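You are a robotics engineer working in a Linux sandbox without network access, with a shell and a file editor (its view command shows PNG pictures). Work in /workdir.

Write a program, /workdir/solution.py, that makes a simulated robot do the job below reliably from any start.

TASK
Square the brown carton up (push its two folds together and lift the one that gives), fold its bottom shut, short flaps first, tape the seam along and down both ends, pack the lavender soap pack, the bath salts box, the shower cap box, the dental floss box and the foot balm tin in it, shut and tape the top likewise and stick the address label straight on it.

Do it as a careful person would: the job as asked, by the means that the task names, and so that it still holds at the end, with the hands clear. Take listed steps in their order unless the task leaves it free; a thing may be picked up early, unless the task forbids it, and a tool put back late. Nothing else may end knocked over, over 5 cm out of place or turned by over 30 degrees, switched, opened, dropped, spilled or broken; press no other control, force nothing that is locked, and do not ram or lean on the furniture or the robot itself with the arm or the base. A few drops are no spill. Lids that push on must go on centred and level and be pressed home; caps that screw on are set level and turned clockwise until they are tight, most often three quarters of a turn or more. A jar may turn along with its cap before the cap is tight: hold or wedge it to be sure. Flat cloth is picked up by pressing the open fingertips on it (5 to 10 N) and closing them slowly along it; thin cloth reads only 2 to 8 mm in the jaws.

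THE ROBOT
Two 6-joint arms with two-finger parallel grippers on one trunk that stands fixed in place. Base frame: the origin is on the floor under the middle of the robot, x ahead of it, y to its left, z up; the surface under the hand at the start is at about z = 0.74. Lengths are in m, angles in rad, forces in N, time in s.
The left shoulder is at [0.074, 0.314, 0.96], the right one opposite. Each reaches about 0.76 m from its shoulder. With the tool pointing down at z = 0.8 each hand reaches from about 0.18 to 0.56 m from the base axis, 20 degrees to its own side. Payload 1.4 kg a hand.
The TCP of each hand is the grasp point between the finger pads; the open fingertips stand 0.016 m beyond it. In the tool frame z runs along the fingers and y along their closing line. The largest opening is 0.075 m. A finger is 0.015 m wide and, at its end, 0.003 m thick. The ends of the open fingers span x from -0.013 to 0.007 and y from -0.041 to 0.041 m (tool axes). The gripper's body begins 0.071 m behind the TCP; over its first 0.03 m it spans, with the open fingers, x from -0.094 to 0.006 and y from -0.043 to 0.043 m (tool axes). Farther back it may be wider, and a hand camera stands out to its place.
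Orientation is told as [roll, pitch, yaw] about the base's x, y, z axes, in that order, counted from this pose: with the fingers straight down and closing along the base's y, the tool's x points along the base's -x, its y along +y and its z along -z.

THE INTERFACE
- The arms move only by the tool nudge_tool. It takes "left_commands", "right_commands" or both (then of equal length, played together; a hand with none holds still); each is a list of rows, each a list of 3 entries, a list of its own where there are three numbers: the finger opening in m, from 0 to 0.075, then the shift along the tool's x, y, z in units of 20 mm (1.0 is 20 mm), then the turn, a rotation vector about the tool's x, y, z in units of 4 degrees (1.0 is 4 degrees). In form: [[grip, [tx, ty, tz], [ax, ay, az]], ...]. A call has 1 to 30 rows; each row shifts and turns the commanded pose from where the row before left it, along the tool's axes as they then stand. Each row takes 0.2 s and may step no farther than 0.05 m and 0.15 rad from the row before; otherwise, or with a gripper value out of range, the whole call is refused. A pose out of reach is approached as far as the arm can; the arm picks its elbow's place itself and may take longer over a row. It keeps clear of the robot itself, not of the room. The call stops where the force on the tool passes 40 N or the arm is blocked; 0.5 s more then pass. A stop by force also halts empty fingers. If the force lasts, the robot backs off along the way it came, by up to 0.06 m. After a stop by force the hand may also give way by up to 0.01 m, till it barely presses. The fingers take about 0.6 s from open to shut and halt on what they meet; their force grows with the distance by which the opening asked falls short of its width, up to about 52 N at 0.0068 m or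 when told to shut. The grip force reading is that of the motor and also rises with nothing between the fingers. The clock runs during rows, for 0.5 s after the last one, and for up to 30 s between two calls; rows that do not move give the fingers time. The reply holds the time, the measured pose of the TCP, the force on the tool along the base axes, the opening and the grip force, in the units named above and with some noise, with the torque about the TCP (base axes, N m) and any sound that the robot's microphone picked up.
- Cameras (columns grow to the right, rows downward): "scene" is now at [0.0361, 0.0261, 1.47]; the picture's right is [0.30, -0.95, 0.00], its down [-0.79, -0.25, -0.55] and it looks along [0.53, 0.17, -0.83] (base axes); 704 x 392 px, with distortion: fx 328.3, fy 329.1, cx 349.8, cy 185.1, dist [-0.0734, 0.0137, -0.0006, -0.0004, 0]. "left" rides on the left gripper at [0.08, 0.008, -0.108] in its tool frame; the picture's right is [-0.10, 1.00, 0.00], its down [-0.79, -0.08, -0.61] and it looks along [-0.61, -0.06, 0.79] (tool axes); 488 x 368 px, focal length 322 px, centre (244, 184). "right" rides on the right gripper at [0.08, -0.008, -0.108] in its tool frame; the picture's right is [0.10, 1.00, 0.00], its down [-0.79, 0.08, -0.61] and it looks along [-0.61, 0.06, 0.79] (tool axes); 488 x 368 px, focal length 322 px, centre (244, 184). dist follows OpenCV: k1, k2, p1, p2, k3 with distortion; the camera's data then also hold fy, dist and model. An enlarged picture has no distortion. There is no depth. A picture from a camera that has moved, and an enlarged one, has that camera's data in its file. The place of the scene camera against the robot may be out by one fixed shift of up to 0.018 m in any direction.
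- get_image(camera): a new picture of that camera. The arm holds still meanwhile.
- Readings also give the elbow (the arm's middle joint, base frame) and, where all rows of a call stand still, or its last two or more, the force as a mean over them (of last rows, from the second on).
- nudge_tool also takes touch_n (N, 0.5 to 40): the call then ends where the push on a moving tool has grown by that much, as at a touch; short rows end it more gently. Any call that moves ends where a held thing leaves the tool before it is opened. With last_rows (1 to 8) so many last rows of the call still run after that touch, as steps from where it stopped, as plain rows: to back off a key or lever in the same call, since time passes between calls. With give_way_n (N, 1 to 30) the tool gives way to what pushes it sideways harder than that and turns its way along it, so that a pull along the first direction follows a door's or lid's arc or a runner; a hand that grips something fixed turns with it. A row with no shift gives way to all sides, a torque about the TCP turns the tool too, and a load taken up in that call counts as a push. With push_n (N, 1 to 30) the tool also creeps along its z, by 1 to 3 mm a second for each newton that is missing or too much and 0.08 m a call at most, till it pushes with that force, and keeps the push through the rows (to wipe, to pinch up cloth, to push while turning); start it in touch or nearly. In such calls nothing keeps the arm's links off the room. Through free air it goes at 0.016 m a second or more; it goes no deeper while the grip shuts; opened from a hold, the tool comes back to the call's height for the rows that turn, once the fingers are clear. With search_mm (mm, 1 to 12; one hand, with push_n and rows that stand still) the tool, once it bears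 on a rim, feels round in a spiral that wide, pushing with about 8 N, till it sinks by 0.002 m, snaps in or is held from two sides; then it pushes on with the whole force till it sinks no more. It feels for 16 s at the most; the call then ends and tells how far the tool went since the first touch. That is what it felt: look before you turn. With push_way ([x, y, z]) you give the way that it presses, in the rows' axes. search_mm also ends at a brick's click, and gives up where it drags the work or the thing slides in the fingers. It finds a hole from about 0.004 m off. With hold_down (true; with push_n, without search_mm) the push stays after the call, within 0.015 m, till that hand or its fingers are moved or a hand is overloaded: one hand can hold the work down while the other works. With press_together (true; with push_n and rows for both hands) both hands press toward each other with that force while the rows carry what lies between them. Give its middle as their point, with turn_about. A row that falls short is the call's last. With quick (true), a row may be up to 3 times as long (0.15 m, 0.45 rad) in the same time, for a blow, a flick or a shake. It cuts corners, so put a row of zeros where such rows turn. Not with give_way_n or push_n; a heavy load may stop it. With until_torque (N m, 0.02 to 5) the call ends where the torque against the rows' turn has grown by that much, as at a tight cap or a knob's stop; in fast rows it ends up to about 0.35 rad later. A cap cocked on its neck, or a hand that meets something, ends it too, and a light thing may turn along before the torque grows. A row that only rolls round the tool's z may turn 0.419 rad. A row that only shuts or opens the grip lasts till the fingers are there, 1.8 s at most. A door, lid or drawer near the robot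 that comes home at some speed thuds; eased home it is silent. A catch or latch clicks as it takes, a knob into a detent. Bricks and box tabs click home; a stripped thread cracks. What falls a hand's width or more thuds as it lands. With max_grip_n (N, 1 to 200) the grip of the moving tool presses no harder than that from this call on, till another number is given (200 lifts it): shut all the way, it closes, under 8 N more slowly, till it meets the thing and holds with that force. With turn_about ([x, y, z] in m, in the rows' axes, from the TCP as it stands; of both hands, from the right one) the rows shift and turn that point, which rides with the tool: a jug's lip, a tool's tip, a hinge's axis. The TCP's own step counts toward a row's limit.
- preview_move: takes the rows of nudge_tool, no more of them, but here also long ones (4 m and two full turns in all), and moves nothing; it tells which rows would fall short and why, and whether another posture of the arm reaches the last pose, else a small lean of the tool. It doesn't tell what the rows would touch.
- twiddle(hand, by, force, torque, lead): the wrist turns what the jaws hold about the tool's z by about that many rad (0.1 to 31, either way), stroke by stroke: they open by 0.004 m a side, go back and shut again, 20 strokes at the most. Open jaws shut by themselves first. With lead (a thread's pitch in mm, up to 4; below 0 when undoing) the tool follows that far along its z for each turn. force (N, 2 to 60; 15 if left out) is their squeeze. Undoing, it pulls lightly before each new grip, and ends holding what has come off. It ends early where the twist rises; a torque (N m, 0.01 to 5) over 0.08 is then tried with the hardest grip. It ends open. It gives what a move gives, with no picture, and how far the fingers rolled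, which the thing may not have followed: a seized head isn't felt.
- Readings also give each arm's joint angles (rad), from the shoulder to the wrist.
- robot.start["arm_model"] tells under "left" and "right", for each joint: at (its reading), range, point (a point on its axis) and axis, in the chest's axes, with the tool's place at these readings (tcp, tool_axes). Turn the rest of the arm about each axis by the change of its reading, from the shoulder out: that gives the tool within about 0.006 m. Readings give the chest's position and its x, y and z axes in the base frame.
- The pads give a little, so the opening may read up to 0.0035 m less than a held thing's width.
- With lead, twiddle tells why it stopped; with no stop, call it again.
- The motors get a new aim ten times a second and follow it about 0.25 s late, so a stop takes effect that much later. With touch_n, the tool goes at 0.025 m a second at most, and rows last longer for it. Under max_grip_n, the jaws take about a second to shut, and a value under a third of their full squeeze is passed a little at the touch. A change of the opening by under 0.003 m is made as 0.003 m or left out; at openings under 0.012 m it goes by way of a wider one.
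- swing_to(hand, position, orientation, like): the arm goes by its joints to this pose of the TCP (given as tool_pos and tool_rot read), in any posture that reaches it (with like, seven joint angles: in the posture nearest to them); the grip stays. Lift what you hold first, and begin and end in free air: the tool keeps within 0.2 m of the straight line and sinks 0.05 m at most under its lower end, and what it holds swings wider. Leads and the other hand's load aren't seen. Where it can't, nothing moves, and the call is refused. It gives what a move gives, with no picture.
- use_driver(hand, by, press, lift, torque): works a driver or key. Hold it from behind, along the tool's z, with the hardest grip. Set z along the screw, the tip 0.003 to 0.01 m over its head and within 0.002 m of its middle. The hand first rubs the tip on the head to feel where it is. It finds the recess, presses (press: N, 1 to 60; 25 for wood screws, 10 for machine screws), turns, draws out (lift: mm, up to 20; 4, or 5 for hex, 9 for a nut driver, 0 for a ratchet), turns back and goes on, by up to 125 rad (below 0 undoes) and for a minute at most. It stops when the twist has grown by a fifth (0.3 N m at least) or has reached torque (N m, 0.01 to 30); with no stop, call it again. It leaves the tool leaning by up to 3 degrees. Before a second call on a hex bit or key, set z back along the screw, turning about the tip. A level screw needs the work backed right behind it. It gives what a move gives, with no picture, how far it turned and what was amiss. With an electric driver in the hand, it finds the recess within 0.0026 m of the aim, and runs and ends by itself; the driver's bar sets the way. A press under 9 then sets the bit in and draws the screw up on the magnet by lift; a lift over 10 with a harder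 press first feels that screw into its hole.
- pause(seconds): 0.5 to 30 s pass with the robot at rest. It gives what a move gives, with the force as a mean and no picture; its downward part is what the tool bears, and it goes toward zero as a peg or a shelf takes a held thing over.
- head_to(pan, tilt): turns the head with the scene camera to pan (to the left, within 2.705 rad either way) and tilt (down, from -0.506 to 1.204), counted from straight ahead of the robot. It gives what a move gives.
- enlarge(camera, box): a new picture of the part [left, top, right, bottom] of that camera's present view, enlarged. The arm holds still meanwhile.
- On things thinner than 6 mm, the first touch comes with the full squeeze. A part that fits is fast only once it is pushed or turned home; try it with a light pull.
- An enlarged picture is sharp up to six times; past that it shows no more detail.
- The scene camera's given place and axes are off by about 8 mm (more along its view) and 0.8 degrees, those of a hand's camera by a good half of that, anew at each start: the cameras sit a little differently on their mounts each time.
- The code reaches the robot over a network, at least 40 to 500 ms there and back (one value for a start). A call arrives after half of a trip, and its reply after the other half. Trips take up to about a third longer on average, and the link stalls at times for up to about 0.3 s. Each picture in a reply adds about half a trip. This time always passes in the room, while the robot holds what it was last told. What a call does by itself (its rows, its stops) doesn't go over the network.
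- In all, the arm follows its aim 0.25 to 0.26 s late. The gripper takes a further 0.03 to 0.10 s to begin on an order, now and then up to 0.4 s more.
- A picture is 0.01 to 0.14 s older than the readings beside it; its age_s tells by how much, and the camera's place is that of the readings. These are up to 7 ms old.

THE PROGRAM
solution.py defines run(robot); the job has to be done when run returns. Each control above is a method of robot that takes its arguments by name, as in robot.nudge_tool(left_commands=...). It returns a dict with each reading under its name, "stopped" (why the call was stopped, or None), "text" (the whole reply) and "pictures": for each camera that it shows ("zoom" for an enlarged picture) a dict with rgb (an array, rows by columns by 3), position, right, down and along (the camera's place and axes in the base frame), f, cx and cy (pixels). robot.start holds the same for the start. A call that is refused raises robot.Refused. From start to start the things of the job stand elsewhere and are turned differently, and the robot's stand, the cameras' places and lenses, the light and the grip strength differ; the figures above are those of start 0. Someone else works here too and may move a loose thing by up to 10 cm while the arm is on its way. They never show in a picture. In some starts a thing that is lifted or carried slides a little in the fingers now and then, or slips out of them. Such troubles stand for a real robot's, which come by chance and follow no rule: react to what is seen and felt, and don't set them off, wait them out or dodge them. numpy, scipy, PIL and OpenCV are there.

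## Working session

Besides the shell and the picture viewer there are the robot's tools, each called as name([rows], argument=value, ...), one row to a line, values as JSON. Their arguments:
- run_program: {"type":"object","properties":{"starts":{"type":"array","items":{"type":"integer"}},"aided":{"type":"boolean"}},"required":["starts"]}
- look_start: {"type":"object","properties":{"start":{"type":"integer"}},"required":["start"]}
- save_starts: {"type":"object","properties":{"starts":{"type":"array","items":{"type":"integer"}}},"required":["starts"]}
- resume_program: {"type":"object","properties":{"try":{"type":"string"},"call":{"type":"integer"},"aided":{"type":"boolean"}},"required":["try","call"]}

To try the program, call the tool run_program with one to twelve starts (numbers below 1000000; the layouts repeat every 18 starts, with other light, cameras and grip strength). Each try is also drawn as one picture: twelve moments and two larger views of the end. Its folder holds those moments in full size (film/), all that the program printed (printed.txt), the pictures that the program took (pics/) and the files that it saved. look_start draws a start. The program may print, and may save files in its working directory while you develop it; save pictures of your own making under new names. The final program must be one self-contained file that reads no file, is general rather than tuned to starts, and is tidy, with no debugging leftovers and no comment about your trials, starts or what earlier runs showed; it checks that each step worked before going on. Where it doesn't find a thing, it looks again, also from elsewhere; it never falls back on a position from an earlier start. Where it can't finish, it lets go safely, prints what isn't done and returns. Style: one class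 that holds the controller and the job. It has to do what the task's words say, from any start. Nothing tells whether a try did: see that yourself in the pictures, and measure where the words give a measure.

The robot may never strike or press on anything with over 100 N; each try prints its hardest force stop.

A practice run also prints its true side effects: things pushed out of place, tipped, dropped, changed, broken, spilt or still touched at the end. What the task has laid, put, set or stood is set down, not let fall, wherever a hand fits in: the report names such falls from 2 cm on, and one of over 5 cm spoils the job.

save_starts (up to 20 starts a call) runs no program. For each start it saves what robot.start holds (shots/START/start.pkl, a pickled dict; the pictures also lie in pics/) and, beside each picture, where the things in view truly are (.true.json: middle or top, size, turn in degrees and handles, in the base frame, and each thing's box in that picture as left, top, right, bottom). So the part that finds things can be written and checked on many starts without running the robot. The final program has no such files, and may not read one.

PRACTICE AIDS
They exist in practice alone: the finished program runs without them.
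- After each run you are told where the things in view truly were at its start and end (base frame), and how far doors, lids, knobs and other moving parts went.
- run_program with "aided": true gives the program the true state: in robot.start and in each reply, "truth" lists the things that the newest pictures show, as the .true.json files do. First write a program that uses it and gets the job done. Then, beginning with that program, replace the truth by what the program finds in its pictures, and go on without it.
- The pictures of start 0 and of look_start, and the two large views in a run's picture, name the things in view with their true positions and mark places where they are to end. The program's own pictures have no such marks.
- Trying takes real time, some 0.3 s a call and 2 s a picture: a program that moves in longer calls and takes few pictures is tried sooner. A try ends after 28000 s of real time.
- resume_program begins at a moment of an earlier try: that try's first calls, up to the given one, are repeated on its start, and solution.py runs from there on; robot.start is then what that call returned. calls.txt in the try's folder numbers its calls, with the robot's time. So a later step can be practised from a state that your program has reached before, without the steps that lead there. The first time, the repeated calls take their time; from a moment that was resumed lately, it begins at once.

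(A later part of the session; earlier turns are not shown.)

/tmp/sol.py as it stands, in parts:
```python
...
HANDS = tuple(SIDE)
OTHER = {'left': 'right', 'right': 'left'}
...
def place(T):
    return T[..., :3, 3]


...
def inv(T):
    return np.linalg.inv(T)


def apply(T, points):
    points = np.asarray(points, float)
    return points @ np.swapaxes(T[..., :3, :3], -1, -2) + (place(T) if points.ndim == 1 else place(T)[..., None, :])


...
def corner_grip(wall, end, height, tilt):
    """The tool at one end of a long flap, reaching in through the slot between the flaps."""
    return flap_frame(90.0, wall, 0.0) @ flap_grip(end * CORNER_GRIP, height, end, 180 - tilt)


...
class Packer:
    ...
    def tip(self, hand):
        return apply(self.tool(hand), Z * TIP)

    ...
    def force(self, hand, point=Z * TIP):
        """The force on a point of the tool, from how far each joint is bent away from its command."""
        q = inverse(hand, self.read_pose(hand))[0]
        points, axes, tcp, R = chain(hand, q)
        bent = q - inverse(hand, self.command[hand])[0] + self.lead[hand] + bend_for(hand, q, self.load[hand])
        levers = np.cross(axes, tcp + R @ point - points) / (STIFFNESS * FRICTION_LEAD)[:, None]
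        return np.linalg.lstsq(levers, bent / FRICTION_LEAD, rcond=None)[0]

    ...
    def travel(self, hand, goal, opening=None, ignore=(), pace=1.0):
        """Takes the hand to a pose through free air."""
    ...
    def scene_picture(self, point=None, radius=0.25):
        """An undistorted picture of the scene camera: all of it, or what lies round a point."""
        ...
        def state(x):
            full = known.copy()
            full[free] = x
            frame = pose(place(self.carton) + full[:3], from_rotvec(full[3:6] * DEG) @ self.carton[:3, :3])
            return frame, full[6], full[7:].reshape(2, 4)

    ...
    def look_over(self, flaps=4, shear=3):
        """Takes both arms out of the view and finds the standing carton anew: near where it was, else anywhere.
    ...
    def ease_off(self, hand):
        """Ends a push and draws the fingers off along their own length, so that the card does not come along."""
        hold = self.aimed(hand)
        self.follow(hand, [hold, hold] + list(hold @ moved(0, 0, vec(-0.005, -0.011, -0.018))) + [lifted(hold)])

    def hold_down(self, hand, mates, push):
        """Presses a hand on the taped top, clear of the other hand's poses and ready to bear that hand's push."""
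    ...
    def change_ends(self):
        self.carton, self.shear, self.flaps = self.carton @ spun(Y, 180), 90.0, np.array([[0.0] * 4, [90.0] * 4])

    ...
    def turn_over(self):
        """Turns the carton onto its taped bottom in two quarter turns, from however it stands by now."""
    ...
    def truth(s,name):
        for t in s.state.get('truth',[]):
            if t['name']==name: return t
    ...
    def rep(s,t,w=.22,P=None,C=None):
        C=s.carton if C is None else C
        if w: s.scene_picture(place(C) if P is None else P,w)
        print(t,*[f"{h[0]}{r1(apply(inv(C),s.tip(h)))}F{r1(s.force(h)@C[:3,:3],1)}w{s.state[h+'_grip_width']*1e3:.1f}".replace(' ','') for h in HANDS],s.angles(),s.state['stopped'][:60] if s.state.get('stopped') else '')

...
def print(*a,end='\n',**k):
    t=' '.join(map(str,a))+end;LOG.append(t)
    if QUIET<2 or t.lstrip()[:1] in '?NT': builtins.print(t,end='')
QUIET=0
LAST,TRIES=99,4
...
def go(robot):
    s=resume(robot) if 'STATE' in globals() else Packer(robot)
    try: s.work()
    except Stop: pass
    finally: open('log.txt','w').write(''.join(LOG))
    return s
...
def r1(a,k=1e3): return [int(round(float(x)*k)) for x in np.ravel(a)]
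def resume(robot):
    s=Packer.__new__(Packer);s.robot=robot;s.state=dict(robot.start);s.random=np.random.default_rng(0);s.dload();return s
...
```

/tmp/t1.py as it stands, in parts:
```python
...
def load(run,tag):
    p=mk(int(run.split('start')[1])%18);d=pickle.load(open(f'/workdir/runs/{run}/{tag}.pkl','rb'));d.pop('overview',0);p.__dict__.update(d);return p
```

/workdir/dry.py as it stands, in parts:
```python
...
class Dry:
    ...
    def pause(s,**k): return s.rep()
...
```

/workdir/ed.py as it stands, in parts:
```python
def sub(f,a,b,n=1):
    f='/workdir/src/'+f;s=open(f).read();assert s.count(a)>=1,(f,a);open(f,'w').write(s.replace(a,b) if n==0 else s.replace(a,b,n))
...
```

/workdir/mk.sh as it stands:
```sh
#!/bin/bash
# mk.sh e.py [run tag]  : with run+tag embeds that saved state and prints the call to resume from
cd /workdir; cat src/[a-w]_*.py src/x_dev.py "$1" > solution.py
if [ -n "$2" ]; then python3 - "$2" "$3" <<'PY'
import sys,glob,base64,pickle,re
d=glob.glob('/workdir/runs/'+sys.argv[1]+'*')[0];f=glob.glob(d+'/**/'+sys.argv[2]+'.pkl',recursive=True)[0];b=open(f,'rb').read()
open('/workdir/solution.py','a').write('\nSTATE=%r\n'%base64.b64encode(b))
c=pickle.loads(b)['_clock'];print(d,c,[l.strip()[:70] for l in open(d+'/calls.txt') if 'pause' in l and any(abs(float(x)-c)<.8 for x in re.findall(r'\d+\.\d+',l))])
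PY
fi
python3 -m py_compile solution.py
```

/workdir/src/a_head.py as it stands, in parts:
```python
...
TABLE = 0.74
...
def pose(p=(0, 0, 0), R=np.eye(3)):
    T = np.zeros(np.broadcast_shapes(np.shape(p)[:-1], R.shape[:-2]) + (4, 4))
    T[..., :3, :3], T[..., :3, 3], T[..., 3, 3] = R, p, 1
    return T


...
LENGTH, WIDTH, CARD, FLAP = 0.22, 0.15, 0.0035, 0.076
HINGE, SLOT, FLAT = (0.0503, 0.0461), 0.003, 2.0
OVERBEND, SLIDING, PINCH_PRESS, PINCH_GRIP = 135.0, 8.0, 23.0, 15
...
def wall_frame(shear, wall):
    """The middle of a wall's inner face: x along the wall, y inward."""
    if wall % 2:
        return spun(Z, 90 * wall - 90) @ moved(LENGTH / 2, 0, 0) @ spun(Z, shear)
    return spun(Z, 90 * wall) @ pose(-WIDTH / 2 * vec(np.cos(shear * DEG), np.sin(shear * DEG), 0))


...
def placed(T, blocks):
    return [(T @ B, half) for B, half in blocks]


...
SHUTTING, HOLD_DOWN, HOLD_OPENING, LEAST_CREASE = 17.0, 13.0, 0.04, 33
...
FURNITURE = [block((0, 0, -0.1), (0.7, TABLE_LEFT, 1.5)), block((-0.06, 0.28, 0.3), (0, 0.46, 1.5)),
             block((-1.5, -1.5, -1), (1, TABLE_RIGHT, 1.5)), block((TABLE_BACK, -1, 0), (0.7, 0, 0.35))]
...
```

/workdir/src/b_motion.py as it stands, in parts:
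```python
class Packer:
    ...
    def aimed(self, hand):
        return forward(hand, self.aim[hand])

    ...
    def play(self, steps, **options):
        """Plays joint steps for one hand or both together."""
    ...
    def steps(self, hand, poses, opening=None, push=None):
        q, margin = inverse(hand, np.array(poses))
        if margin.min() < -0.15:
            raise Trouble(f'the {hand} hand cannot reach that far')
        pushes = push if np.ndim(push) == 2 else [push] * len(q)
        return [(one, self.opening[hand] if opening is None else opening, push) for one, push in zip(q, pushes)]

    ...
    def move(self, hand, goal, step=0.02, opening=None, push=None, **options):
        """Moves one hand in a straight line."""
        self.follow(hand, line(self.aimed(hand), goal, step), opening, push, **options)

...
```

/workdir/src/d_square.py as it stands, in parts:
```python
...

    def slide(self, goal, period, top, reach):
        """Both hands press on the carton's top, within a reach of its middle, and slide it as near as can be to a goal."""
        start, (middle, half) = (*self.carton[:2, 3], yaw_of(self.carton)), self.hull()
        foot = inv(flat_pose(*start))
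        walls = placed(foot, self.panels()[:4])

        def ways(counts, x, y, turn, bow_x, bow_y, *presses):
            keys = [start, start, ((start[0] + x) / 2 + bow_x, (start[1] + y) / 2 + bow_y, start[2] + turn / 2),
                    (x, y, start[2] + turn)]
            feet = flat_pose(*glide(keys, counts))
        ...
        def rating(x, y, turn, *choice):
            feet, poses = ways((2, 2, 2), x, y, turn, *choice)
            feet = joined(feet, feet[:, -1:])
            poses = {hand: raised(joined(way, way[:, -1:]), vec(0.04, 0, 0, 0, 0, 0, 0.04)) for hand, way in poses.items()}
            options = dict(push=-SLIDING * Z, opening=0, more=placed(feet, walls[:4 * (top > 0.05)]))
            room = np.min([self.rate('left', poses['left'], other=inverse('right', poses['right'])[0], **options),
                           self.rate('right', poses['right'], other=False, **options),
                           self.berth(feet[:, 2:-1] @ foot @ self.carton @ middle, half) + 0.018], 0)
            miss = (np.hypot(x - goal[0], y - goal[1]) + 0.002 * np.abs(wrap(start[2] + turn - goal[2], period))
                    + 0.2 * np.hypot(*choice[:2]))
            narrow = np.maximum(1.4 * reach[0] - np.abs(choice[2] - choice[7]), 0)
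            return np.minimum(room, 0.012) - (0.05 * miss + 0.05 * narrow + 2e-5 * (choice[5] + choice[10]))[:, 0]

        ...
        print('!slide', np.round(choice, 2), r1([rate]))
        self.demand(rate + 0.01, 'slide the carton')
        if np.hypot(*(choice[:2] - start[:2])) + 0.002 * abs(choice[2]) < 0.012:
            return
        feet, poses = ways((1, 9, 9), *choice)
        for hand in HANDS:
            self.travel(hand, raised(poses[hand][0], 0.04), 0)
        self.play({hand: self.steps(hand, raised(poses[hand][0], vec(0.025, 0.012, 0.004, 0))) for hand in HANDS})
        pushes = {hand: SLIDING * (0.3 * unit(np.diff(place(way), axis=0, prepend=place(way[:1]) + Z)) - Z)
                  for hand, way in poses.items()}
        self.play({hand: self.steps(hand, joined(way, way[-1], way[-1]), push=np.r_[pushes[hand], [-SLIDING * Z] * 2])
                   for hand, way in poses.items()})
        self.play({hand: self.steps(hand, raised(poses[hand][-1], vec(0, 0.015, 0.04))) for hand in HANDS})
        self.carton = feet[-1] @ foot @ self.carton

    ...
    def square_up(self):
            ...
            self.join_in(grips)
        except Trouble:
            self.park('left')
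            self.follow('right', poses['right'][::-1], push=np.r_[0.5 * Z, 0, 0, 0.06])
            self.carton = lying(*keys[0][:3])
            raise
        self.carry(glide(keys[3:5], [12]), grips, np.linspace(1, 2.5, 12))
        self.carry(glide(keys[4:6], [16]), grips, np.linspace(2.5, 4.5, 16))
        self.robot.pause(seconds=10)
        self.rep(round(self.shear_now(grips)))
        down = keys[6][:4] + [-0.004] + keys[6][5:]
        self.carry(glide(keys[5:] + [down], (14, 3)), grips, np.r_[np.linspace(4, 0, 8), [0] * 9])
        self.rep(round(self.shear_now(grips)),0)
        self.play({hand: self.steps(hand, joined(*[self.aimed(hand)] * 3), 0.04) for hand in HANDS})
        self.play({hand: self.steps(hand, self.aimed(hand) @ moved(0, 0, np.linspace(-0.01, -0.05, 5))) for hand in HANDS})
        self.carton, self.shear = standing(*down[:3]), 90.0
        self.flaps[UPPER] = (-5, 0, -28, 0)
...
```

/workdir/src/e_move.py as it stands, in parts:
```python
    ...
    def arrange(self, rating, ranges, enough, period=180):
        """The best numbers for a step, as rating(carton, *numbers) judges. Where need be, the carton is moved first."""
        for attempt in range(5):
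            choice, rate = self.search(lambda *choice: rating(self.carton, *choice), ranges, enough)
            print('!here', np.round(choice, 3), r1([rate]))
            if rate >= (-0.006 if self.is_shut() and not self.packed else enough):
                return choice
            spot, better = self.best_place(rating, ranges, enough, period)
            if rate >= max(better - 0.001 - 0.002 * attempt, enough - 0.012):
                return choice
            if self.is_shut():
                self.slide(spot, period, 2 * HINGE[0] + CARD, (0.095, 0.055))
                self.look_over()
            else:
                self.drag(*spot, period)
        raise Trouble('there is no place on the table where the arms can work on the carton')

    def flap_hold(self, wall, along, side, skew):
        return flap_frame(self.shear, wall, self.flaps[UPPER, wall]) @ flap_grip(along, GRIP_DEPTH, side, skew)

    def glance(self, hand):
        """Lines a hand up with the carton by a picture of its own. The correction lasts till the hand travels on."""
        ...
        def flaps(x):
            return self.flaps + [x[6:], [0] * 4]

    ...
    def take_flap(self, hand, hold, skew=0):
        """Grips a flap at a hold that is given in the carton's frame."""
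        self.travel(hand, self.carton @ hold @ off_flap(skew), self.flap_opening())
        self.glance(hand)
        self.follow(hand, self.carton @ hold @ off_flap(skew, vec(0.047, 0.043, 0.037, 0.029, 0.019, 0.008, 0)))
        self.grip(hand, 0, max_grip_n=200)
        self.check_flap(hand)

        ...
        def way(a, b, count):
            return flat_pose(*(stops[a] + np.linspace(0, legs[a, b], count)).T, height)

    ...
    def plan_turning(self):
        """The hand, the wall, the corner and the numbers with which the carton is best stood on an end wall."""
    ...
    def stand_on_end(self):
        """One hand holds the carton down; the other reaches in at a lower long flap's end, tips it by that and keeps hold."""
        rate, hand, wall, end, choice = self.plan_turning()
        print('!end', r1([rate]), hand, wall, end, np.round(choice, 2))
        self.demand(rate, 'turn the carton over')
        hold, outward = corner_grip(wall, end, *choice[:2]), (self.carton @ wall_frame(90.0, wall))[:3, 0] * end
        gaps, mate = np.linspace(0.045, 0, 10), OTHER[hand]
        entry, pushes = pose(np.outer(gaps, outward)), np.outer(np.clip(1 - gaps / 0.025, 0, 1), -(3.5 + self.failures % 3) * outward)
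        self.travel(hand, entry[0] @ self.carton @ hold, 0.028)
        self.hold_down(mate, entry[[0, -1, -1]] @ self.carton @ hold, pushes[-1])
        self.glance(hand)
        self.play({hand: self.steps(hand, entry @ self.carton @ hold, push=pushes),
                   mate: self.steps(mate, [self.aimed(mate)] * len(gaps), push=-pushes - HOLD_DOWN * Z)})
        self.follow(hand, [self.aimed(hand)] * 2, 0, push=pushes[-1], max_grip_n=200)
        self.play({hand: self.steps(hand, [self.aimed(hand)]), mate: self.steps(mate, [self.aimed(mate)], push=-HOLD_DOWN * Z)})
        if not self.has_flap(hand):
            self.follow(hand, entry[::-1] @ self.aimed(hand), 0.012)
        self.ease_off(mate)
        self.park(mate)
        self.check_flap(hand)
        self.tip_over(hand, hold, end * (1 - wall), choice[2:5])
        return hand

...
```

View /workdir/v/a.png

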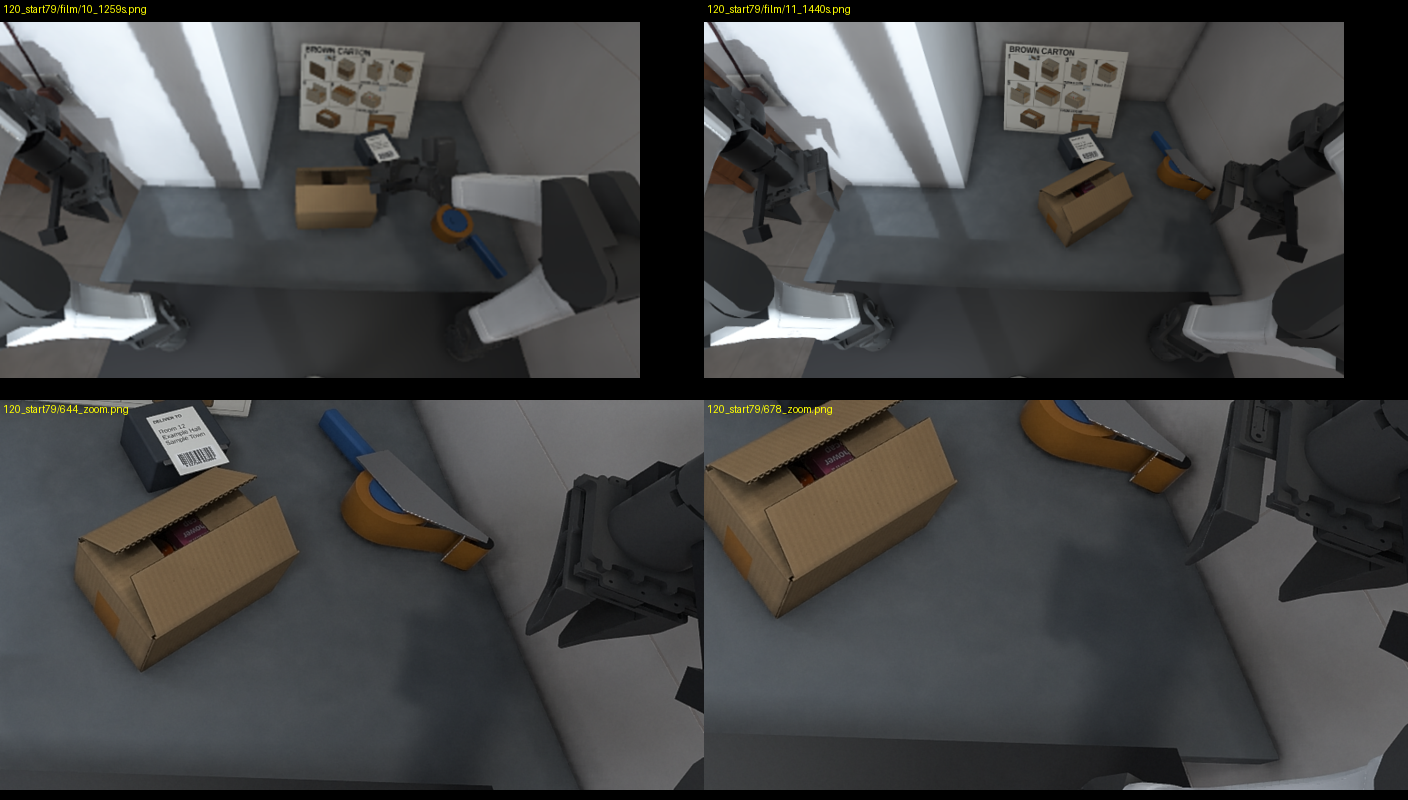

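```bash
cd /workdir && head -12 runs/120_start74/log.txt | cut -c1-170; sed -n '/    def find_room/,$p;/    def fit_room/,/^$/p;/    def match/,/^$/p;/    def put/,/^$/p' src/c_finding.py; sed -n '/^LOOKS/,/^$/p' src/a_head.py; ls runs | grep 'start6$\|start24$\|start42$'; cat runs/117_start6/log.txt | cut -c1-170 | head -30
```

```text
# 0 finding the things t=0 cpu=0
!room [532, 261] [2, 51]
!room [535, 262] [3, 47]
!room [519, 260] [1, 51]
!room [518, 273] [0, 54]
? step 0 the table is nowhere to be seen look_round:1154
!room [518, 273] [0, 55]
found carton s [302, 16, -94] [10, 7, 1] 11
!cal [97, 96, 99, 95, 95, 85, 81, 97, 101, 90, 100, 71, 74, 97] [279, 12] -94.0 [-8, -3, -12, -3, 12, 0, -13, 10, 11, 43, -2, -21, 1, 0, 3, 2, 1, 1, 1, 11, 15, 25, 1, 0, 
!room [507, 258] [0, 76]
found gun s [389, -343, 26] [-10, 6, -2] 16
    def fit_room(self, picture):
        """The workplace's frame that fits the lines in a picture best, and how well (1 is perfect)."""
        logs = np.log(cv2.GaussianBlur(picture['rgb'], (0, 0), 1.2) + 4)
        signs = np.dstack([logs.mean(2) / 0.5, (logs[..., 0] - logs[..., 2]) / 0.1])
        signs[picture['clear'] < 1] = np.nan
        grid = np.arange(-1.2, 1.2, 0.005)
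        plan = sample(signs, project(picture, vec(grid[:, None], grid, TABLE)), np.nan)
        points, outward, kinds = np.hstack([np.broadcast_arrays(np.linspace(a, b, count), 1j * (a - b) / abs(a - b), kind)
                                            for a, b, count, kind in TABLE_LINES])

    def match(self, name, picture, shape):
        """The misfit and the pose with which a shape (points of its hull) best covers a patch of a thing's colour."""
        hue, spread, levels, _ = LOOKS[name]
        hues, saturation, light = colours(picture['rgb'])
        rows, columns = np.indices(light.shape)
        ground, spots = (on_level(picture, vec(columns, rows), TABLE + z) for z in (0, shape[:, 2].max()))
        inside = (np.maximum(self.on_table(ground), self.on_table(spots)) > -0.04) & (picture['clear'] > 0)
        inside &= block_distance(self.room['furniture'][0], spots) > -0.06
        inside &= apply(inv(self.table), spots)[..., 0] < TABLE_BACK + 0.06
        if name == 'label':
            strength = np.exp(light - np.median(light[inside & (saturation < 0.25)])) * (saturation < 0.3)
        else:
            strength = saturation * (np.abs(wrap(hues - hue)) < spread) * ((saturation < 0.78) | (name != 'carton'))
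        area, fits = cv2.contourArea(cv2.convexHull(shape[:, :2].astype(np.float32))), []
        link = int(picture['f'] * (0.06 if name == 'gun' else 0.006) / (picture['pose'][2, 3] - TABLE)) + 1
        for level in levels:
            mask = cv2.morphologyEx((inside & (strength > level)).astype(np.uint8), cv2.MORPH_OPEN, np.ones((3, 3)))
            count, groups, stats, _ = cv2.connectedComponentsWithStats(cv2.dilate(mask, np.ones((link, link))))
            for group in 1 + np.argsort(-stats[1:, cv2.CC_STAT_AREA])[:8]:
                pixels = cv2.convexHull(cv2.findNonZero(mask * (groups == group)))[:, 0]
                covered = cv2.contourArea(spots[pixels[:, 1], pixels[:, 0], :2].astype(np.float32))
                if 0.3 < covered / area < 3.5:
                    T, misfit, plain = fit_hull(picture, pixels.astype(float), shape)
                    fits.append((misfit / np.sqrt(area) + 0.03 * (1 - plain), T))
        misfit, T = min(fits, key=lambda fit: fit[0], default=(1, None))
        return misfit, T if T is None else self.right_way_round(name, picture, light, T)

    def put(self, name, T):
        self.things[name] = T
        if name == 'carton':
            self.carton = lying(*T[:2, 3], yaw_of(T))
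        else:
            self.room[name] = placed(T, SHAPES.get(name) or [box_of(self.sizes[name])])

    def find_room(self):
        table, rate = self.fit_room(self.scene_picture())
        print('!room', r1(table[:2, 3]), r1([yaw_of(table), rate * 100], 1))
        if rate > 0.55:
            self.table, self.room['furniture'] = table, placed(table, FURNITURE)
        return rate > 0.55

    def look_round(self):
        """Finds the workplace, calibrates arms and cameras, and finds all the things of the job."""
        self.park(*HANDS)
        for pan in (self.state['head pan, tilt'][0], 0, -0.8, 0.8):
            self.turn_head(pan)
            if self.find_room():
                break
        else:
            raise Trouble('the table is nowhere to be seen')
        x, y, _ = apply(self.table, (-0.08, -0.19, 0))
        self.turn_head(np.arctan2(y, x))
        self.room['unknown'] = [block((TABLE_FRONT, -1, 0), (1, TABLE_LEFT, 0.08), self.table)]
        for _ in range(3):
            self.find('carton')
            if self.calibrate():
                break
        else:
            raise Trouble('the cameras do not agree on where the carton is')
        self.find_room()
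        pictures = [self.scene_picture(apply(self.table, (x, y, 0)), 0.27) for x, y in ((-0.15, 0.17), (0, -0.5))]
        for name in THINGS:
            T = self.locate(name, pictures[name not in GOODS])
            if T is not None:
                self.put(name, T)
            self.find(name) if T is None else self.dfound(name, pictures[name not in GOODS])
        del self.room['unknown']

LOOKS = {'carton': (38, 14, (0.22, 0.3), box_points(vec(LENGTH + WIDTH + 0.002, 2 * (HINGE[0] + FLAP), 0.008))),
         'gun': (-148, 18, (0.3, 0.42), np.vstack([corners_of([block((-.151, -.028, .017), (-.025, -.008, .045))]),
                                                    ring(0.036, 0.008, 0.052, 0.036)])),
         'handle': (-148, 18, (0.3, 0.42), corners_of([block((-0.063, -0.01, 0.017), (0.063, 0.01, 0.045))])),
         'label': (0, 180, (1.25, 1.6, 2.1, 2.7), box_points(vec(*LABEL, 0)) + FEEDER_TOP * Z),
         'lavender soap pack': (-87, 30, (0.2, 0.3), None),
         'shower cap box': (-23, 26, (0.2, 0.3), None),
         'foot balm tin': (22, 15, (0.5, 0.75), None),
         'dental floss box': (124, 28, (0.2, 0.3), None),
         'bath salts box': (176, 19, (0.25, 0.4), None)}
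SHAPES = {'gun': GUN_BLOCKS, 'label': FEEDER}
THINGS = [*SHAPES, *GOODS]

101_start6
102_start6
109_start6
117_start6

# 0 finding the things t=0 cpu=0
!room [463, -244] [-45, 85]
found carton s [171, -296, -140]  20
? step 0 the right hand has no view of the carton look_round:1144 calibrate:1340
!room [463, -244] [-45, 84]
found carton s [174, -296, -139] [-7, -1, 1] 19
? step 0 the right hand has no view of the carton look_round:1144 calibrate:1340
!room [463, -244] [-45, 83]
found carton s [174, -296, -139]  19
? step 0 the right hand has no view of the carton look_round:1144 calibrate:1340
!room [465, -244] [-45, 83]
found carton s [174, -296, -139]  19
? step 0 the right hand has no view of the carton look_round:1144 calibrate:1340
```

look_start(start=6)

```text
clock: 0.0
left_tool_pos: [0.3137, 0.3472, 0.9531]
left_tool_rot: [0.01, 0.021, 0.005]
left_force: [1.2, -0.3, -0.1]
left_moment: [0.02, 0.02, 0.01]
left_grip_width: 0.0749
left_finger_force: 0.0
left_joint angles: [-0.15, 0.136, 0.0, 1.791, 1.234, 1.585, -0.147]
left_elbow: [0.115, 0.3081, 1.2222]
right_tool_pos: [0.2734, -0.2848, 0.9927]
right_tool_rot: [0.012, -0.014, 0.002]
right_force: [0.1, 0.3, 0.0]
right_moment: [0.0, -0.02, -0.01]
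right_grip_width: 0.0749
right_finger_force: 0.0
right_joint angles: [0.052, -0.066, 0.0, 1.838, 1.356, 1.56, 0.051]
right_elbow: [0.062, -0.2999, 1.2231]
chest position: [-0.0001, -0.0001, 0.96]
chest axes: [[1.0, 0.0, 0.0], [0.0, 1.0, 0.0], [0.0, 0.0, 1.0]]
head pan, tilt: [-0.85, 1.192]
pictures: runs/121_start6/pics/000_scene.png, runs/121_start6/pics/000_right.png, runs/121_start6/pics/000_left.png
```

View /workdir/runs/121_start6/pics/000_scene.png

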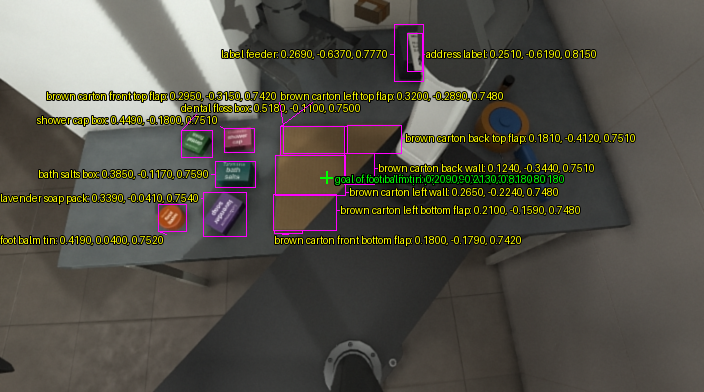

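```bash
cd /workdir; python3 - <<'E'
import json,glob
for i in (6,24):
    o={}
    for f in glob.glob(f'/workdir/shots/{i}/pics/*.true.json'):
        t=json.load(open(f));t=t if isinstance(t,list) else [v for v in t.values() if isinstance(v,list)][0]
        for x in t:
            if 'centre' in x and 'now' not in x: o[x['name']]=(x['centre'],x.get('yaw'))
    print(i,o)
E
grep -n 'PLATE\b' src/a_head.py; grep -n -A6 '^FURNITURE\|^TABLE_FRONT\|^PLATE\|^GUARD' src/a_head.py | head -50; ls runs/117_start6/film
```

```text
6 {'lavender soap pack': ([0.339, -0.041, 0.754], 102.0), 'bath salts box': ([0.385, -0.117, 0.759], -140.0), 'shower cap box': ([0.449, -0.18, 0.751], -132.0), 'dental floss box': ([0.518, -0.11, 0.75], 18.0), 'foot balm tin': ([0.419, 0.04, 0.752], -81.0), 'address label': ([0.251, -0.619, 0.815], -135.0), 'label feeder': ([0.269, -0.637, 0.777], -135.0)}
24 {'lavender soap pack': ([0.339, -0.041, 0.754], 102.0), 'bath salts box': ([0.385, -0.117, 0.759], -140.0), 'shower cap box': ([0.449, -0.18, 0.751], -132.0), 'dental floss box': ([0.518, -0.11, 0.75], 18.0), 'foot balm tin': ([0.419, 0.04, 0.752], -81.0), 'address label': ([0.251, -0.619, 0.815], -135.0), 'label feeder': ([0.27, -0.637, 0.777], -135.0), 'blue tape gun': ([-0.026, -0.576, 0.769], -35.0)}
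259:PLATE, MAST = block((-0.2, -0.41, 0.855), (0.15, 0.41, 0.895)), block((-0.1, -0.05, 0.89), (0.05, 0.05, 1.55))
259:PLATE, MAST = block((-0.2, -0.41, 0.855), (0.15, 0.41, 0.895)), block((-0.1, -0.05, 0.89), (0.05, 0.05, 1.55))
260-# The robot refuses any command that takes these balls round a hand into these parts of its trunk.
261:GUARDS = np.array([(-0.025, 0, -0.05, 0.094), (0.086, 0, -0.117, 0.045)])
262:GUARDED = [block((-0.2, -0.418, 0.792), (0.151, 0.418, 0.852))] + [block((0.015, y - 0.045, 0.85), (0.105, y + 0.045, 0.963))
263-                                                                   for y in (-0.3, 0.3)]
264-
265-# Carton: inner length and width, card thickness, and for long and short flaps the hinge's distance from the middle.
266-# Its frame lies in its middle: x along the long walls, z toward the end that is worked on.
267-# The shear is the angle between the front wall and the left one: 2 degrees when flat, 90 when square.
268-LENGTH, WIDTH, CARD, FLAP = 0.22, 0.15, 0.0035, 0.076
--
518:TABLE_FRONT, TABLE_LEFT, TABLE_RIGHT, TABLE_BACK = -0.325, 0.41, -0.81, 0.22
519:FURNITURE = [block((0, 0, -0.1), (0.7, TABLE_LEFT, 1.5)), block((-0.06, 0.28, 0.3), (0, 0.46, 1.5)),
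520-             block((-1.5, -1.5, -1), (1, TABLE_RIGHT, 1.5)), block((TABLE_BACK, -1, 0), (0.7, 0, 0.35))]
521-# Its lines at table height (x + iy), with the table to their left: beyond them it is brighter (0) or warmer (1).
522-TABLE_LINES = [(0.01j, 0.4j, 16, 0), (0.3, 0.01, 12, 0), (TABLE_LEFT * 1j - 0.01, TABLE_LEFT * 1j - 0.31, 8, 1),
523-               (TABLE_FRONT + 0.4j, TABLE_FRONT - 0.8j, 16, 1), (TABLE_RIGHT * 1j - 0.3, TABLE_RIGHT * 1j + 0.4, 8, 1)]
524-
525-
00_0s.png
01_7s.png
02_15s.png
03_34s.png
04_39s.png
05_51s.png
06_63s.png
07_69s.png
08_82s.png
09_99s.png
10_108s.png
11_121s.png
```

```bash
cd /workdir && cat > /tmp/p.py <<'E'
from ed import *
sub('d_square.py','self.robot.pause(seconds=10)','self.robot.pause(seconds=20)')
sub('d_square.py','''    def slide(self, goal, period, top, reach):
''','''    def slide(self, goal, period, top, reach, force=SLIDING):
''')
sub('d_square.py','options = dict(push=-SLIDING * Z, opening=0,','options = dict(push=-force * Z, opening=0,')
sub('d_square.py','pushes = {hand: SLIDING * (0.3','pushes = {hand: force * (0.3')
sub('d_square.py','[-SLIDING * Z] * 2','[-force * Z] * 2')
sub('e_move.py','''                self.slide(spot, period, 2 * HINGE[0] + CARD, (0.095, 0.055))
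                self.look_over()
''','''                self.slide_shut(spot, period)
''')
sub('e_move.py','''    def flap_hold(self''','''    def slide_shut(self, goal, period):
        """Slides the carton by its shut top, gently as long as it stands on its open flaps."""
        top = self.carton[2, 3] + HINGE[0] + CARD / 2 - TABLE
        self.slide(goal, period, top, (0.095, 0.055), SLIDING if self.packed else SLIDING / 2)
        self.look_over()

    def flap_hold(self''')
sub('e_move.py','''        rate, hand, wall, end, choice = self.plan_turning()
        print('!end',''','''        rate, hand, wall, end, choice = self.plan_turning()
        if rate < 0 and self.failures:
            self.slide_shut((0.475, -0.12, 138), 180)
            rate, hand, wall, end, choice = self.plan_turning()
        print('!end',''')
sub('e_move.py','''        self.glance(hand)
        self.play({hand: self.steps(hand, entry @ self.carton @ hold, push=pushes),
                   mate: self.steps(mate, [self.aimed(mate)] * len(gaps), push=-pushes - HOLD_DOWN * Z)})
''','''        # A long flap that leans in bars the short one's way. It leans out where the carton is swayed away from it.
        sway = (self.carton @ wall_frame(90.0, wall))[:3, 1] * min(self.failures, 1)
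        self.move(mate, pose(0.007 * sway) @ self.aimed(mate), 0.002, push=3 * sway - HOLD_DOWN * Z)
        self.carton = pose(0.005 * sway) @ self.carton
        self.rep('sway',0)
        self.glance(hand)
        self.play({hand: self.steps(hand, entry @ self.carton @ hold, push=pushes),
                   mate: self.steps(mate, [self.aimed(mate)] * len(gaps), push=3 * sway - pushes - HOLD_DOWN * Z)})
''')
sub('c_finding.py','''        if rate > 0.55:
            self.table, self.room['furniture'] = table, placed(table, FURNITURE)
        return rate > 0.55
''','''        found = rate > 0.55 - 0.025 * self.failures
        if found:
            self.table, self.room['furniture'] = table, placed(table, FURNITURE)
        return found
''')
E
PYTHONPATH=. python3 /tmp/p.py; sed -n '/    def move(/,/^$/p' src/b_motion.py; sed -n '/^def line(/,/^$/p' src/a_head.py; cat e_t.py | head -20; cat > e_t.py <<'E'
TRIES=4;QUIET=1;LAST=7
def run(robot): go(robot)
E
cat e.py; ./mk.sh e_t.py 120_start69 s7
```

```text
    def move(self, hand, goal, step=0.02, opening=None, push=None, **options):
        """Moves one hand in a straight line."""
        self.follow(hand, line(self.aimed(hand), goal, step), opening, push, **options)

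def line(start, end, step=0.02, turn_step=0.1):
    """Poses along the straight way from start to end, without start."""
    change = inv(start) @ end
    count = np.ceil(max(np.linalg.norm(place(change)) / step, np.linalg.norm(rotvec(change[:3, :3])) / turn_step, 1))
    return between(start, end, np.arange(1, count + 1) / count)

QUIET=0
def run(robot):
    s=Packer(robot);s.look_round();s.dfirst=0
    for name in ('lavender soap pack','shower cap box','bath salts box'):
      try:
        size,thing=GOODS[name],s.find(name)
        def upended(turn): return spun(Z, 180 * (turn > 0)) @ moved(0, -size[2] / 2, size[0] / 2) @ pose(R=np.column_stack([-Z, -X, Y]))
        def rating(turn,tilt,*spot):
            g=goods_grasp(size,-.6,tilt)
            return np.minimum(s.picking_rate(name,thing@spun(Z,180*(turn>0)),g,OPEN),s.laying_rate(name,size,flat_pose(*spot),upended(turn)@g))
        (turn,tilt,*spot),rate=s.search(rating,[(-1,1),(35,47)]+GOODS_PLACES,.005);print('stand',name,r1([rate]))
        if rate<0: continue
        F=spun(Z,180*(turn>0));s.take('left',name,F@goods_grasp(size,-.6,tilt),OPEN);s.lay('left',flat_pose(*spot)@upended(turn)@inv(F));s.park('left')
        s.find(name);print(s.truth(name)['centre'],s.truth(name)['tilt'],s.sizes[name])
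        for _ in range(3):
            if s.sizes[name][2]>.055: s.lay_flat(name);s.find(name);print(s.truth(name)['centre'],s.truth(name)['tilt'],s.sizes[name])
      except Trouble as t: print('?',t);s.let_go()
TRIES=4;QUIET=2
def run(robot): s=go(robot)
/workdir/runs/120_start69 665.3 ['309 665.3 s pause']
```

resume_program(try="120_start69", call=309, aided=true)

```text
start 69: the program ran to its end; ended at 747 s after 32 calls; force stops 0; side effects: none; picture: runs/122_start69/film.png
truly, at the start (base frame, m): lavender soap pack middle [0.405, 0.323, 0.754], turned 75.0 degrees; brown carton inside top [0.468, 0.061, 0.818], turned -107.0 degrees; bath salts box middle [0.492, 0.264, 0.759], turned -71.0 degrees; shower cap box middle [0.582, 0.262, 0.751], turned -70.0 degrees; dental floss box middle [0.609, 0.453, 0.75], turned 93.0 degrees; foot balm tin middle [0.516, 0.367, 0.752], turned -170.0 degrees; address label middle [0.768, -0.033, 0.815], turned -59.0 degrees; brown carton back bottom flap middle [0.383, -0.07, 0.751], turned to 0.0 degrees (shut 90.0, open 0.0); brown carton front bottom flap middle [0.426, 0.074, 0.742], turned to 0.0 degrees (shut 90.0, open 0.0); brown carton left bottom flap middle [0.439, 0.107, 0.748], turned to 0.0 degrees (shut 90.0, open 0.0); brown carton back wall middle [0.468, -0.095, 0.751], turned to 178.0 degrees (shut 90.0, open 0.0); brown carton left wall middle [0.521, 0.082, 0.748], turned to 2.0 degrees (shut 90.0, open 0.0); brown carton back top flap middle [0.553, -0.12, 0.751], turned to 0.0 degrees (shut 90.0, open 0.0); brown carton front top flap middle [0.596, 0.024, 0.742], turned to 0.0 degrees (shut 90.0, open 0.0); brown carton left top flap middle [0.602, 0.058,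 0.748], turned to 0.0 degrees (shut 90.0, open 0.0); wall lamp plug middle [0.648, 0.662, 1.122], turned -90.0 degrees
truly, at the end (base frame, m): brown carton middle [0.533, -0.08, 0.792], turned -128.0 degrees; lavender soap pack middle [0.405, 0.323, 0.754], turned 75.0 degrees; brown carton inside top [0.473, -0.032, 0.748], turned -128.0 degrees; bath salts box middle [0.492, 0.264, 0.759], turned -71.0 degrees; shower cap box middle [0.582, 0.262, 0.751], turned -70.0 degrees; dental floss box middle [0.609, 0.453, 0.75], turned 93.0 degrees; foot balm tin middle [0.516, 0.367, 0.752], turned -170.0 degrees; address label middle [0.768, -0.033, 0.815], turned -59.0 degrees; blue tape gun middle [0.445, -0.361, 0.769], turned 46.0 degrees; brown carton right top flap middle [0.407, -0.115, 0.876], turned to 14.9 degrees (shut 90.0, open 0.0); brown carton right wall middle [0.401, -0.122, 0.792], turned to 87.5 degrees (shut 90.0, open 0.0); brown carton back top flap middle [0.408, 0.011, 0.881], turned to -0.7 degrees (shut 90.0, open 0.0)
truly, parts that move: brown carton back bottom flap turns from 90 (shut) to 0 (open) degrees: 0 at the start, -83.7 to 90.4 on the way, 90.2 at the end; brown carton front bottom flap turns from 90 (shut) to 0 (open) degrees: 0 at the start, -5.6 to 90.4 on the way, 90.3 at the end; brown carton left bottom flap turns from 90 (shut) to 0 (open) degrees: 0 at the start, -2.2 to 153.2 on the way, 89.9 at the end; brown carton back wall turns from 90 (shut) to 0 (open) degrees: 178 at the start, 45 to 178 on the way, 92.5 at the end; brown carton left wall turns from 90 (shut) to 0 (open) degrees: 2 at the start, 2 to 135 on the way, 87.5 at the end; brown carton back top flap turns from 90 (shut) to 0 (open) degrees: 0 at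 the start, -2.1 to 1.6 on the way, -0.7 at the end; brown carton front top flap turns from 90 (shut) to 0 (open) degrees: 0 at the start, -0.4 to 2.4 on the way, -0.3 at the end; brown carton left top flap turns from 90 (shut) to 0 (open) degrees: 0 at the start, -1 to 1.4 on the way, 1.3 at the end

# 7 turning the carton over t=666 cpu=1
!end [6] right 2 1 [  0.03  49.07   0.47  -0.11 -59.34  -0.06  -0.34 -24.65   0.45   0.1  -15.21]
!hold [ -0.03  -0.06 -47.76  27.09 120.99] [13]
sway l[-30,56,-56]F[-1,0,-12]w39.8 r[-131,79,92]F[1,0,0]w27.8  
!glance right [3, -2, -2] [0, 0, 1, -1] [11, 100]
!ripple 11(2) -70(0) -1(2) -1(4)
flap l[-30,57,-56]F[-1,0,-12]w39.8 r[-91,77,102]F[1,-1,2]w2.8 RTF=30 
flap l[-481,-240,-135]F[0,0,-1]w40.3 r[-90,78,101]F[1,-1,2]w2.5 RTF=30 
flap l[-148,263,510]F[0,0,0]w40.3 r[-89,75,94]F[0,0,0]w2.5 RTF=29.6 
!survey [468, -124, 853] [-60, 90] [0, 0, -1, -1, 90, 90, 90, 90] [99] front [545, -132, 855]
!upright [13] left 2 [ -0.05  -0.58 -22.42   0.48  -0.02 -31.01]
!glance left [7, 4, -1] [0, 1, 1, 0] [15, 66]
!ripple 6(4) 0(115) -1(119) -70(0)
MOVED brown carton [-11, -134, -14, -34, -1] take_flap:1881 stand_upright:2098 turn_over:2132
flap l[52,75,97]F[0,0,-1]w2.8 r[-92,76,101]F[0,-1,0]w2.5 C[537,-152,854]y107t90 RTF=29.6 
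flap l[52,74,97]F[0,-1,-1]w2.5 r[-144,184,-320]F[-1,0,0]w23.7 C[537,-153,854]y106t90 RTF=15.1 
flap l[53,80,95]F[0,0,0]w2.5 r[-461,-60,196]F[0,0,1]w23.7 C[533,-79,794]y-128t90 RTF=15 
!survey [473, -16, 792] [54, 93] [0, 1, -2, 4, 90, 90, 90, 90] [98] front [537, -59, 792]
!ripple -2(123) 0(118) 0(185) 15(151)
!survey [473, -16, 792] [54, 93] [0, 1, -1, 15, 90, 90, 90, 90] [100] front [537, -59, 792]
!ripple -2(142) 1(118) 0(186) 17(130)
seen l[221,438,209]F[0,0,0]w23.7 r[-457,-57,209]F[0,0,0]w23.7 C[533,-80,792]y-128t90 RTF=14.9
```

```bash
cd /workdir && cat > e_t.py <<'E'
TRIES=4;QUIET=1;LAST=7
def run(robot):
    s=resume(robot);s.failures=1;s.dfirst=7;s.change_ends();s.rep('a',0)
    s.slide_shut((0.475,-0.12,138),180);s.rep('b',0)
    s.turn_over()
E
./mk.sh e_t.py 120_start69 s7
```

```text
/workdir/runs/120_start69 665.3 ['309 665.3 s pause']
```

resume_program(try="120_start69", call=309, aided=true)

```text
start 69: the program crashed; ended at 739 s after 24 calls; force stops 0; side effects: none; picture: runs/123_start69/film.png
truly, at the start (base frame, m): lavender soap pack middle [0.405, 0.323, 0.754], turned 75.0 degrees; brown carton inside top [0.468, 0.061, 0.818], turned -107.0 degrees; bath salts box middle [0.492, 0.264, 0.759], turned -71.0 degrees; shower cap box middle [0.582, 0.262, 0.751], turned -70.0 degrees; dental floss box middle [0.609, 0.453, 0.75], turned 93.0 degrees; foot balm tin middle [0.516, 0.367, 0.752], turned -170.0 degrees; address label middle [0.768, -0.033, 0.815], turned -59.0 degrees; brown carton back bottom flap middle [0.383, -0.07, 0.751], turned to 0.0 degrees (shut 90.0, open 0.0); brown carton front bottom flap middle [0.426, 0.074, 0.742], turned to 0.0 degrees (shut 90.0, open 0.0); brown carton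 left bottom flap middle [0.439, 0.107, 0.748], turned to 0.0 degrees (shut 90.0, open 0.0); brown carton back wall middle [0.468, -0.095, 0.751], turned to 178.0 degrees (shut 90.0, open 0.0); brown carton left wall middle [0.521, 0.082, 0.748], turned to 2.0 degrees (shut 90.0, open 0.0); brown carton back top flap middle [0.553, -0.12, 0.751], turned to 0.0 degrees (shut 90.0, open 0.0); brown carton front top flap middle [0.596, 0.024, 0.742], turned to 0.0 degrees (shut 90.0, open 0.0); brown carton left top flap middle [0.602, 0.058, 0.748], turned to 0.0 degrees (shut 90.0, open 0.0); wall lamp plug middle [0.648, 0.662, 1.122], turned -90.0 degrees
truly, at the end (base frame, m): brown carton middle [0.571, -0.007, 0.866], turned 150.0 degrees; lavender soap pack middle [0.405, 0.323, 0.754], turned 75.0 degrees; brown carton inside top [0.533, -0.074, 0.911], turned 150.0 degrees; bath salts box middle [0.492, 0.264, 0.759], turned -71.0 degrees; shower cap box middle [0.582, 0.262, 0.751], turned -70.0 degrees; dental floss box middle [0.609, 0.453, 0.75], turned 93.0 degrees; foot balm tin middle [0.516, 0.367, 0.752], turned -170.0 degrees; address label middle [0.768, -0.033, 0.815], turned -59.0 degrees; brown carton right top flap middle [0.433, -0.017, 0.782], turned to 1.3 degrees (shut 90.0, open 0.0); brown carton right wall middle [0.433, -0.017, 0.866], turned to 87.5 degrees (shut 90.0, open 0.0); brown carton back top flap middle [0.49, -0.136, 0.778], turned to 2.0 degrees (shut 90.0, open 0.0); brown carton right bottom flap middle [0.465, -0.037, 0.912], turned to 92.1 degrees (shut 90.0, open 0.0); brown carton back wall middle [0.489, -0.138, 0.866], turned to 92.5 degrees (shut 90.0, open 0.0); brown carton back bottom flap middle [0.508,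 -0.104, 0.917], turned to 90.3 degrees (shut 90.0, open 0.0); brown carton front bottom flap middle [0.552, -0.041, 0.917], turned to 90.3 degrees (shut 90.0, open 0.0); brown carton left bottom flap middle [0.595, -0.108, 0.912], turned to 92.4 degrees (shut 90.0, open 0.0)
truly, parts that move: brown carton back bottom flap turns from 90 (shut) to 0 (open) degrees: 0 at the start, 0 to 90.3 on the way, 90.3 at the end; brown carton front bottom flap turns from 90 (shut) to 0 (open) degrees: 0 at the start, 0 to 90.4 on the way, 90.3 at the end; brown carton left bottom flap turns from 90 (shut) to 0 (open) degrees: 0 at the start, 0 to 92.4 on the way, 92.4 at the end; brown carton back wall turns from 90 (shut) to 0 (open) degrees: 178 at the start, 92.5 to 178 on the way, 92.5 at the end; brown carton left wall turns from 90 (shut) to 0 (open) degrees: 2 at the start, 2 to 2 on the way, 2 at the end; brown carton back top flap turns from 90 (shut) to 0 (open) degrees: 0 at the start, -1.4 to 13.9 on the way, 2 at the end; brown carton front top flap turns from 90 (shut) to 0 (open) degrees: 0 at the start, 0 to 0 on the way, 0 at the end; brown carton left top flap turns from 90 (shut) to 0 (open) degrees: 0 at the start, -0.9 to 1.1 on the way, 1.1 at the end
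.8  
!slide [  0.48  -0.12  -6.39   0.     0.01  -0.09   0.   -18.28  23.35 -85.39   0.08  -0.06  48.88  22.69   3.15] [11]
!survey [451, -141, 866] [-40, 90] [0, 0, 1, -1, 90, 90, 90, 90] [35] front [501, -83, 866]
!ripple 8(7) -39(3) -70(0) -70(0)
!survey [450, -142, 866] [-40, 90] [0, 0, 1, -1, 90, 90, 90, 90] [34] front [500, -83, 866]
!ripple 7(8) -44(3) -70(0) -70(0)
seen l[-515,-300,-133]F[0,0,1]w0.0 r[25,344,-134]F[0,0,0]w0.0 C[561,-30,866]y139t90 
?look again 0.0214047815331145
!survey [515, -67, 866] [-39, 92] [0, 0, 1, 0, 90, 90, 90, 90] [93] front [565, -9, 866]
!ripple 45(4) -9(4) 11(8) -2(8)
!survey [515, -67, 866] [-39, 92] [0, 0, 1, 0, 90, 90, 90, 90] [95] front [565, -9, 866]
!ripple 45(5) -13(4) 11(9) -2(8)
seen l[-512,-213,-133]F[0,0,1]w0.0 r[14,443,-134]F[0,0,0]w0.0 C[561,-30,866]y139t90 
b l[-512,-213,-133]F[0,0,1]w0.0 r[14,443,-134]F[0,0,0]w0.0 C[561,-30,866]y139t90 
!end [6] right 2 1 [  0.03  49.07   0.54  -0.12 -41.29  -0.01   0.33   6.48   0.51   0.08 118.78]
MOVED brown carton [14, -14, -2, -3, -1] travel:973 stand_on_end:2061 turn_over:2130
!hold [ -0.04  -0.05 -47.49  33.23 102.49] [13]
MOVED brown carton [4, 3, 0, 0, 0] stand_on_end:2065 turn_over:2130
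sway l[-40,46,-58]F[-1,3,-12]w39.3 r[-134,84,93]F[0,0,0]w28.1 C[565,-27,866]y139t90 
!glance right [-2, -3, -1] [0, 0, -2, 0] [11, 94]
!ripple 11(2) -70(0) -2(5) -1(4)
MOVED brown carton [8, 24, 3, 13, 0] stand_on_end:2069 turn_over:2130
MOVED brown carton [4, -2, -3, 0, 0] stand_on_end:2072 turn_over:2130
flap l[-25,37,-59]F[0,-1,-13]w39.3 r[-85,82,95]F[2,0,0]w0.0 C[577,-5,866]y152t90 
MOVED brown carton [-6, -2, 0, -2, 0] ease_off:2006 stand_on_end:2075 turn_over:2130
flap l[-512,-206,-133]F[0,0,2]w40.0 r[-134,77,92]F[0,0,0]w12.0 C[571,-7,866]y150t90 
Traceback (most recent call last):
  File "solution.py", line 2883, in run
    s.turn_over()
    ~~~~~~~~~~~^^
  File "solution.py", line 2130, in turn_over
    holder = self.stand_on_end() if self.carton[2, 2] < -0.5 else None
             ~~~~~~~~~~~~~~~~~^^
  File "solution.py", line 2077, in stand_on_end
    self.check_flap(hand)
    ~~~~~~~~~~~~~~~^^^^^^
  File "solution.py", line 1891, in check_flap
    raise Trouble('the flap is not between the fingers')
<run_path>.Trouble: the flap is not between the fingers
```

```bash
cd /workdir && cat > e_t.py <<'E'
TRIES=4;QUIET=1;LAST=7
def run(robot):
    s=resume(robot);s.failures=0;s.dfirst=7;s.change_ends();s.look_over(2,0)
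    def show(tag):
        s.scene_picture(place(s.carton),.24)
        T={t['name'][13:]:t['now'] for t in s.state['truth'] if 'now' in t and 'top' in t['name']};c=s.truth('brown carton')
        print(tag,T,r1(c['centre']) if c else '',c and c['yaw'],*[f"{h[0]}{r1(apply(inv(s.carton),s.tip(h)))}F{r1(s.force(h)@s.carton[:3,:3],1)}".replace(' ','') for h in HANDS])
    show('start')
    rate,hand,wall,end,choice=s.plan_turning();mate=OTHER[hand]
    hold, outward = corner_grip(wall, end, *choice[:2]), (s.carton @ wall_frame(90.0, wall))[:3, 0] * end
    gaps=np.linspace(0.045, 0, 10)
    entry, pushes = pose(np.outer(gaps, outward)), np.outer(np.clip(1 - gaps / 0.025, 0, 1), -3.5 * outward)
    s.travel(hand, entry[0] @ s.carton @ hold, 0.028)
    s.hold_down(mate, entry[[0, -1, -1]] @ s.carton @ hold, pushes[-1]);show('held')
    inward=(s.carton @ wall_frame(90.0, wall))[:3, 1];base=s.aimed(mate)
    s.glance(hand)
    for d,f in((0,0),(-.004,-1.5),(.004,1.5),(.008,2.),(.012,3),(0,0)):
        s.move(mate,pose(d*inward)@base,.002,push=f*inward-HOLD_DOWN*Z);show(f'sway {d} {f}')
        k=8
        s.play({hand: s.steps(hand, (entry @ s.carton @ hold)[:k], push=pushes[:k]),mate: s.steps(mate, [s.aimed(mate)] * k, push=(f*inward - pushes - HOLD_DOWN * Z)[:k])});show('   in')
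        s.play({hand: s.steps(hand, (entry @ s.carton @ hold)[:k][::-1], push=pushes[:k][::-1]),mate: s.steps(mate, [s.aimed(mate)] * k, push=(f*inward - pushes - HOLD_DOWN * Z)[:k][::-1])})
    s.ease_off(mate);show('off')
E
./mk.sh e_t.py 120_start69 s7
```

```text
/workdir/runs/120_start69 665.3 ['309 665.3 s pause']
```

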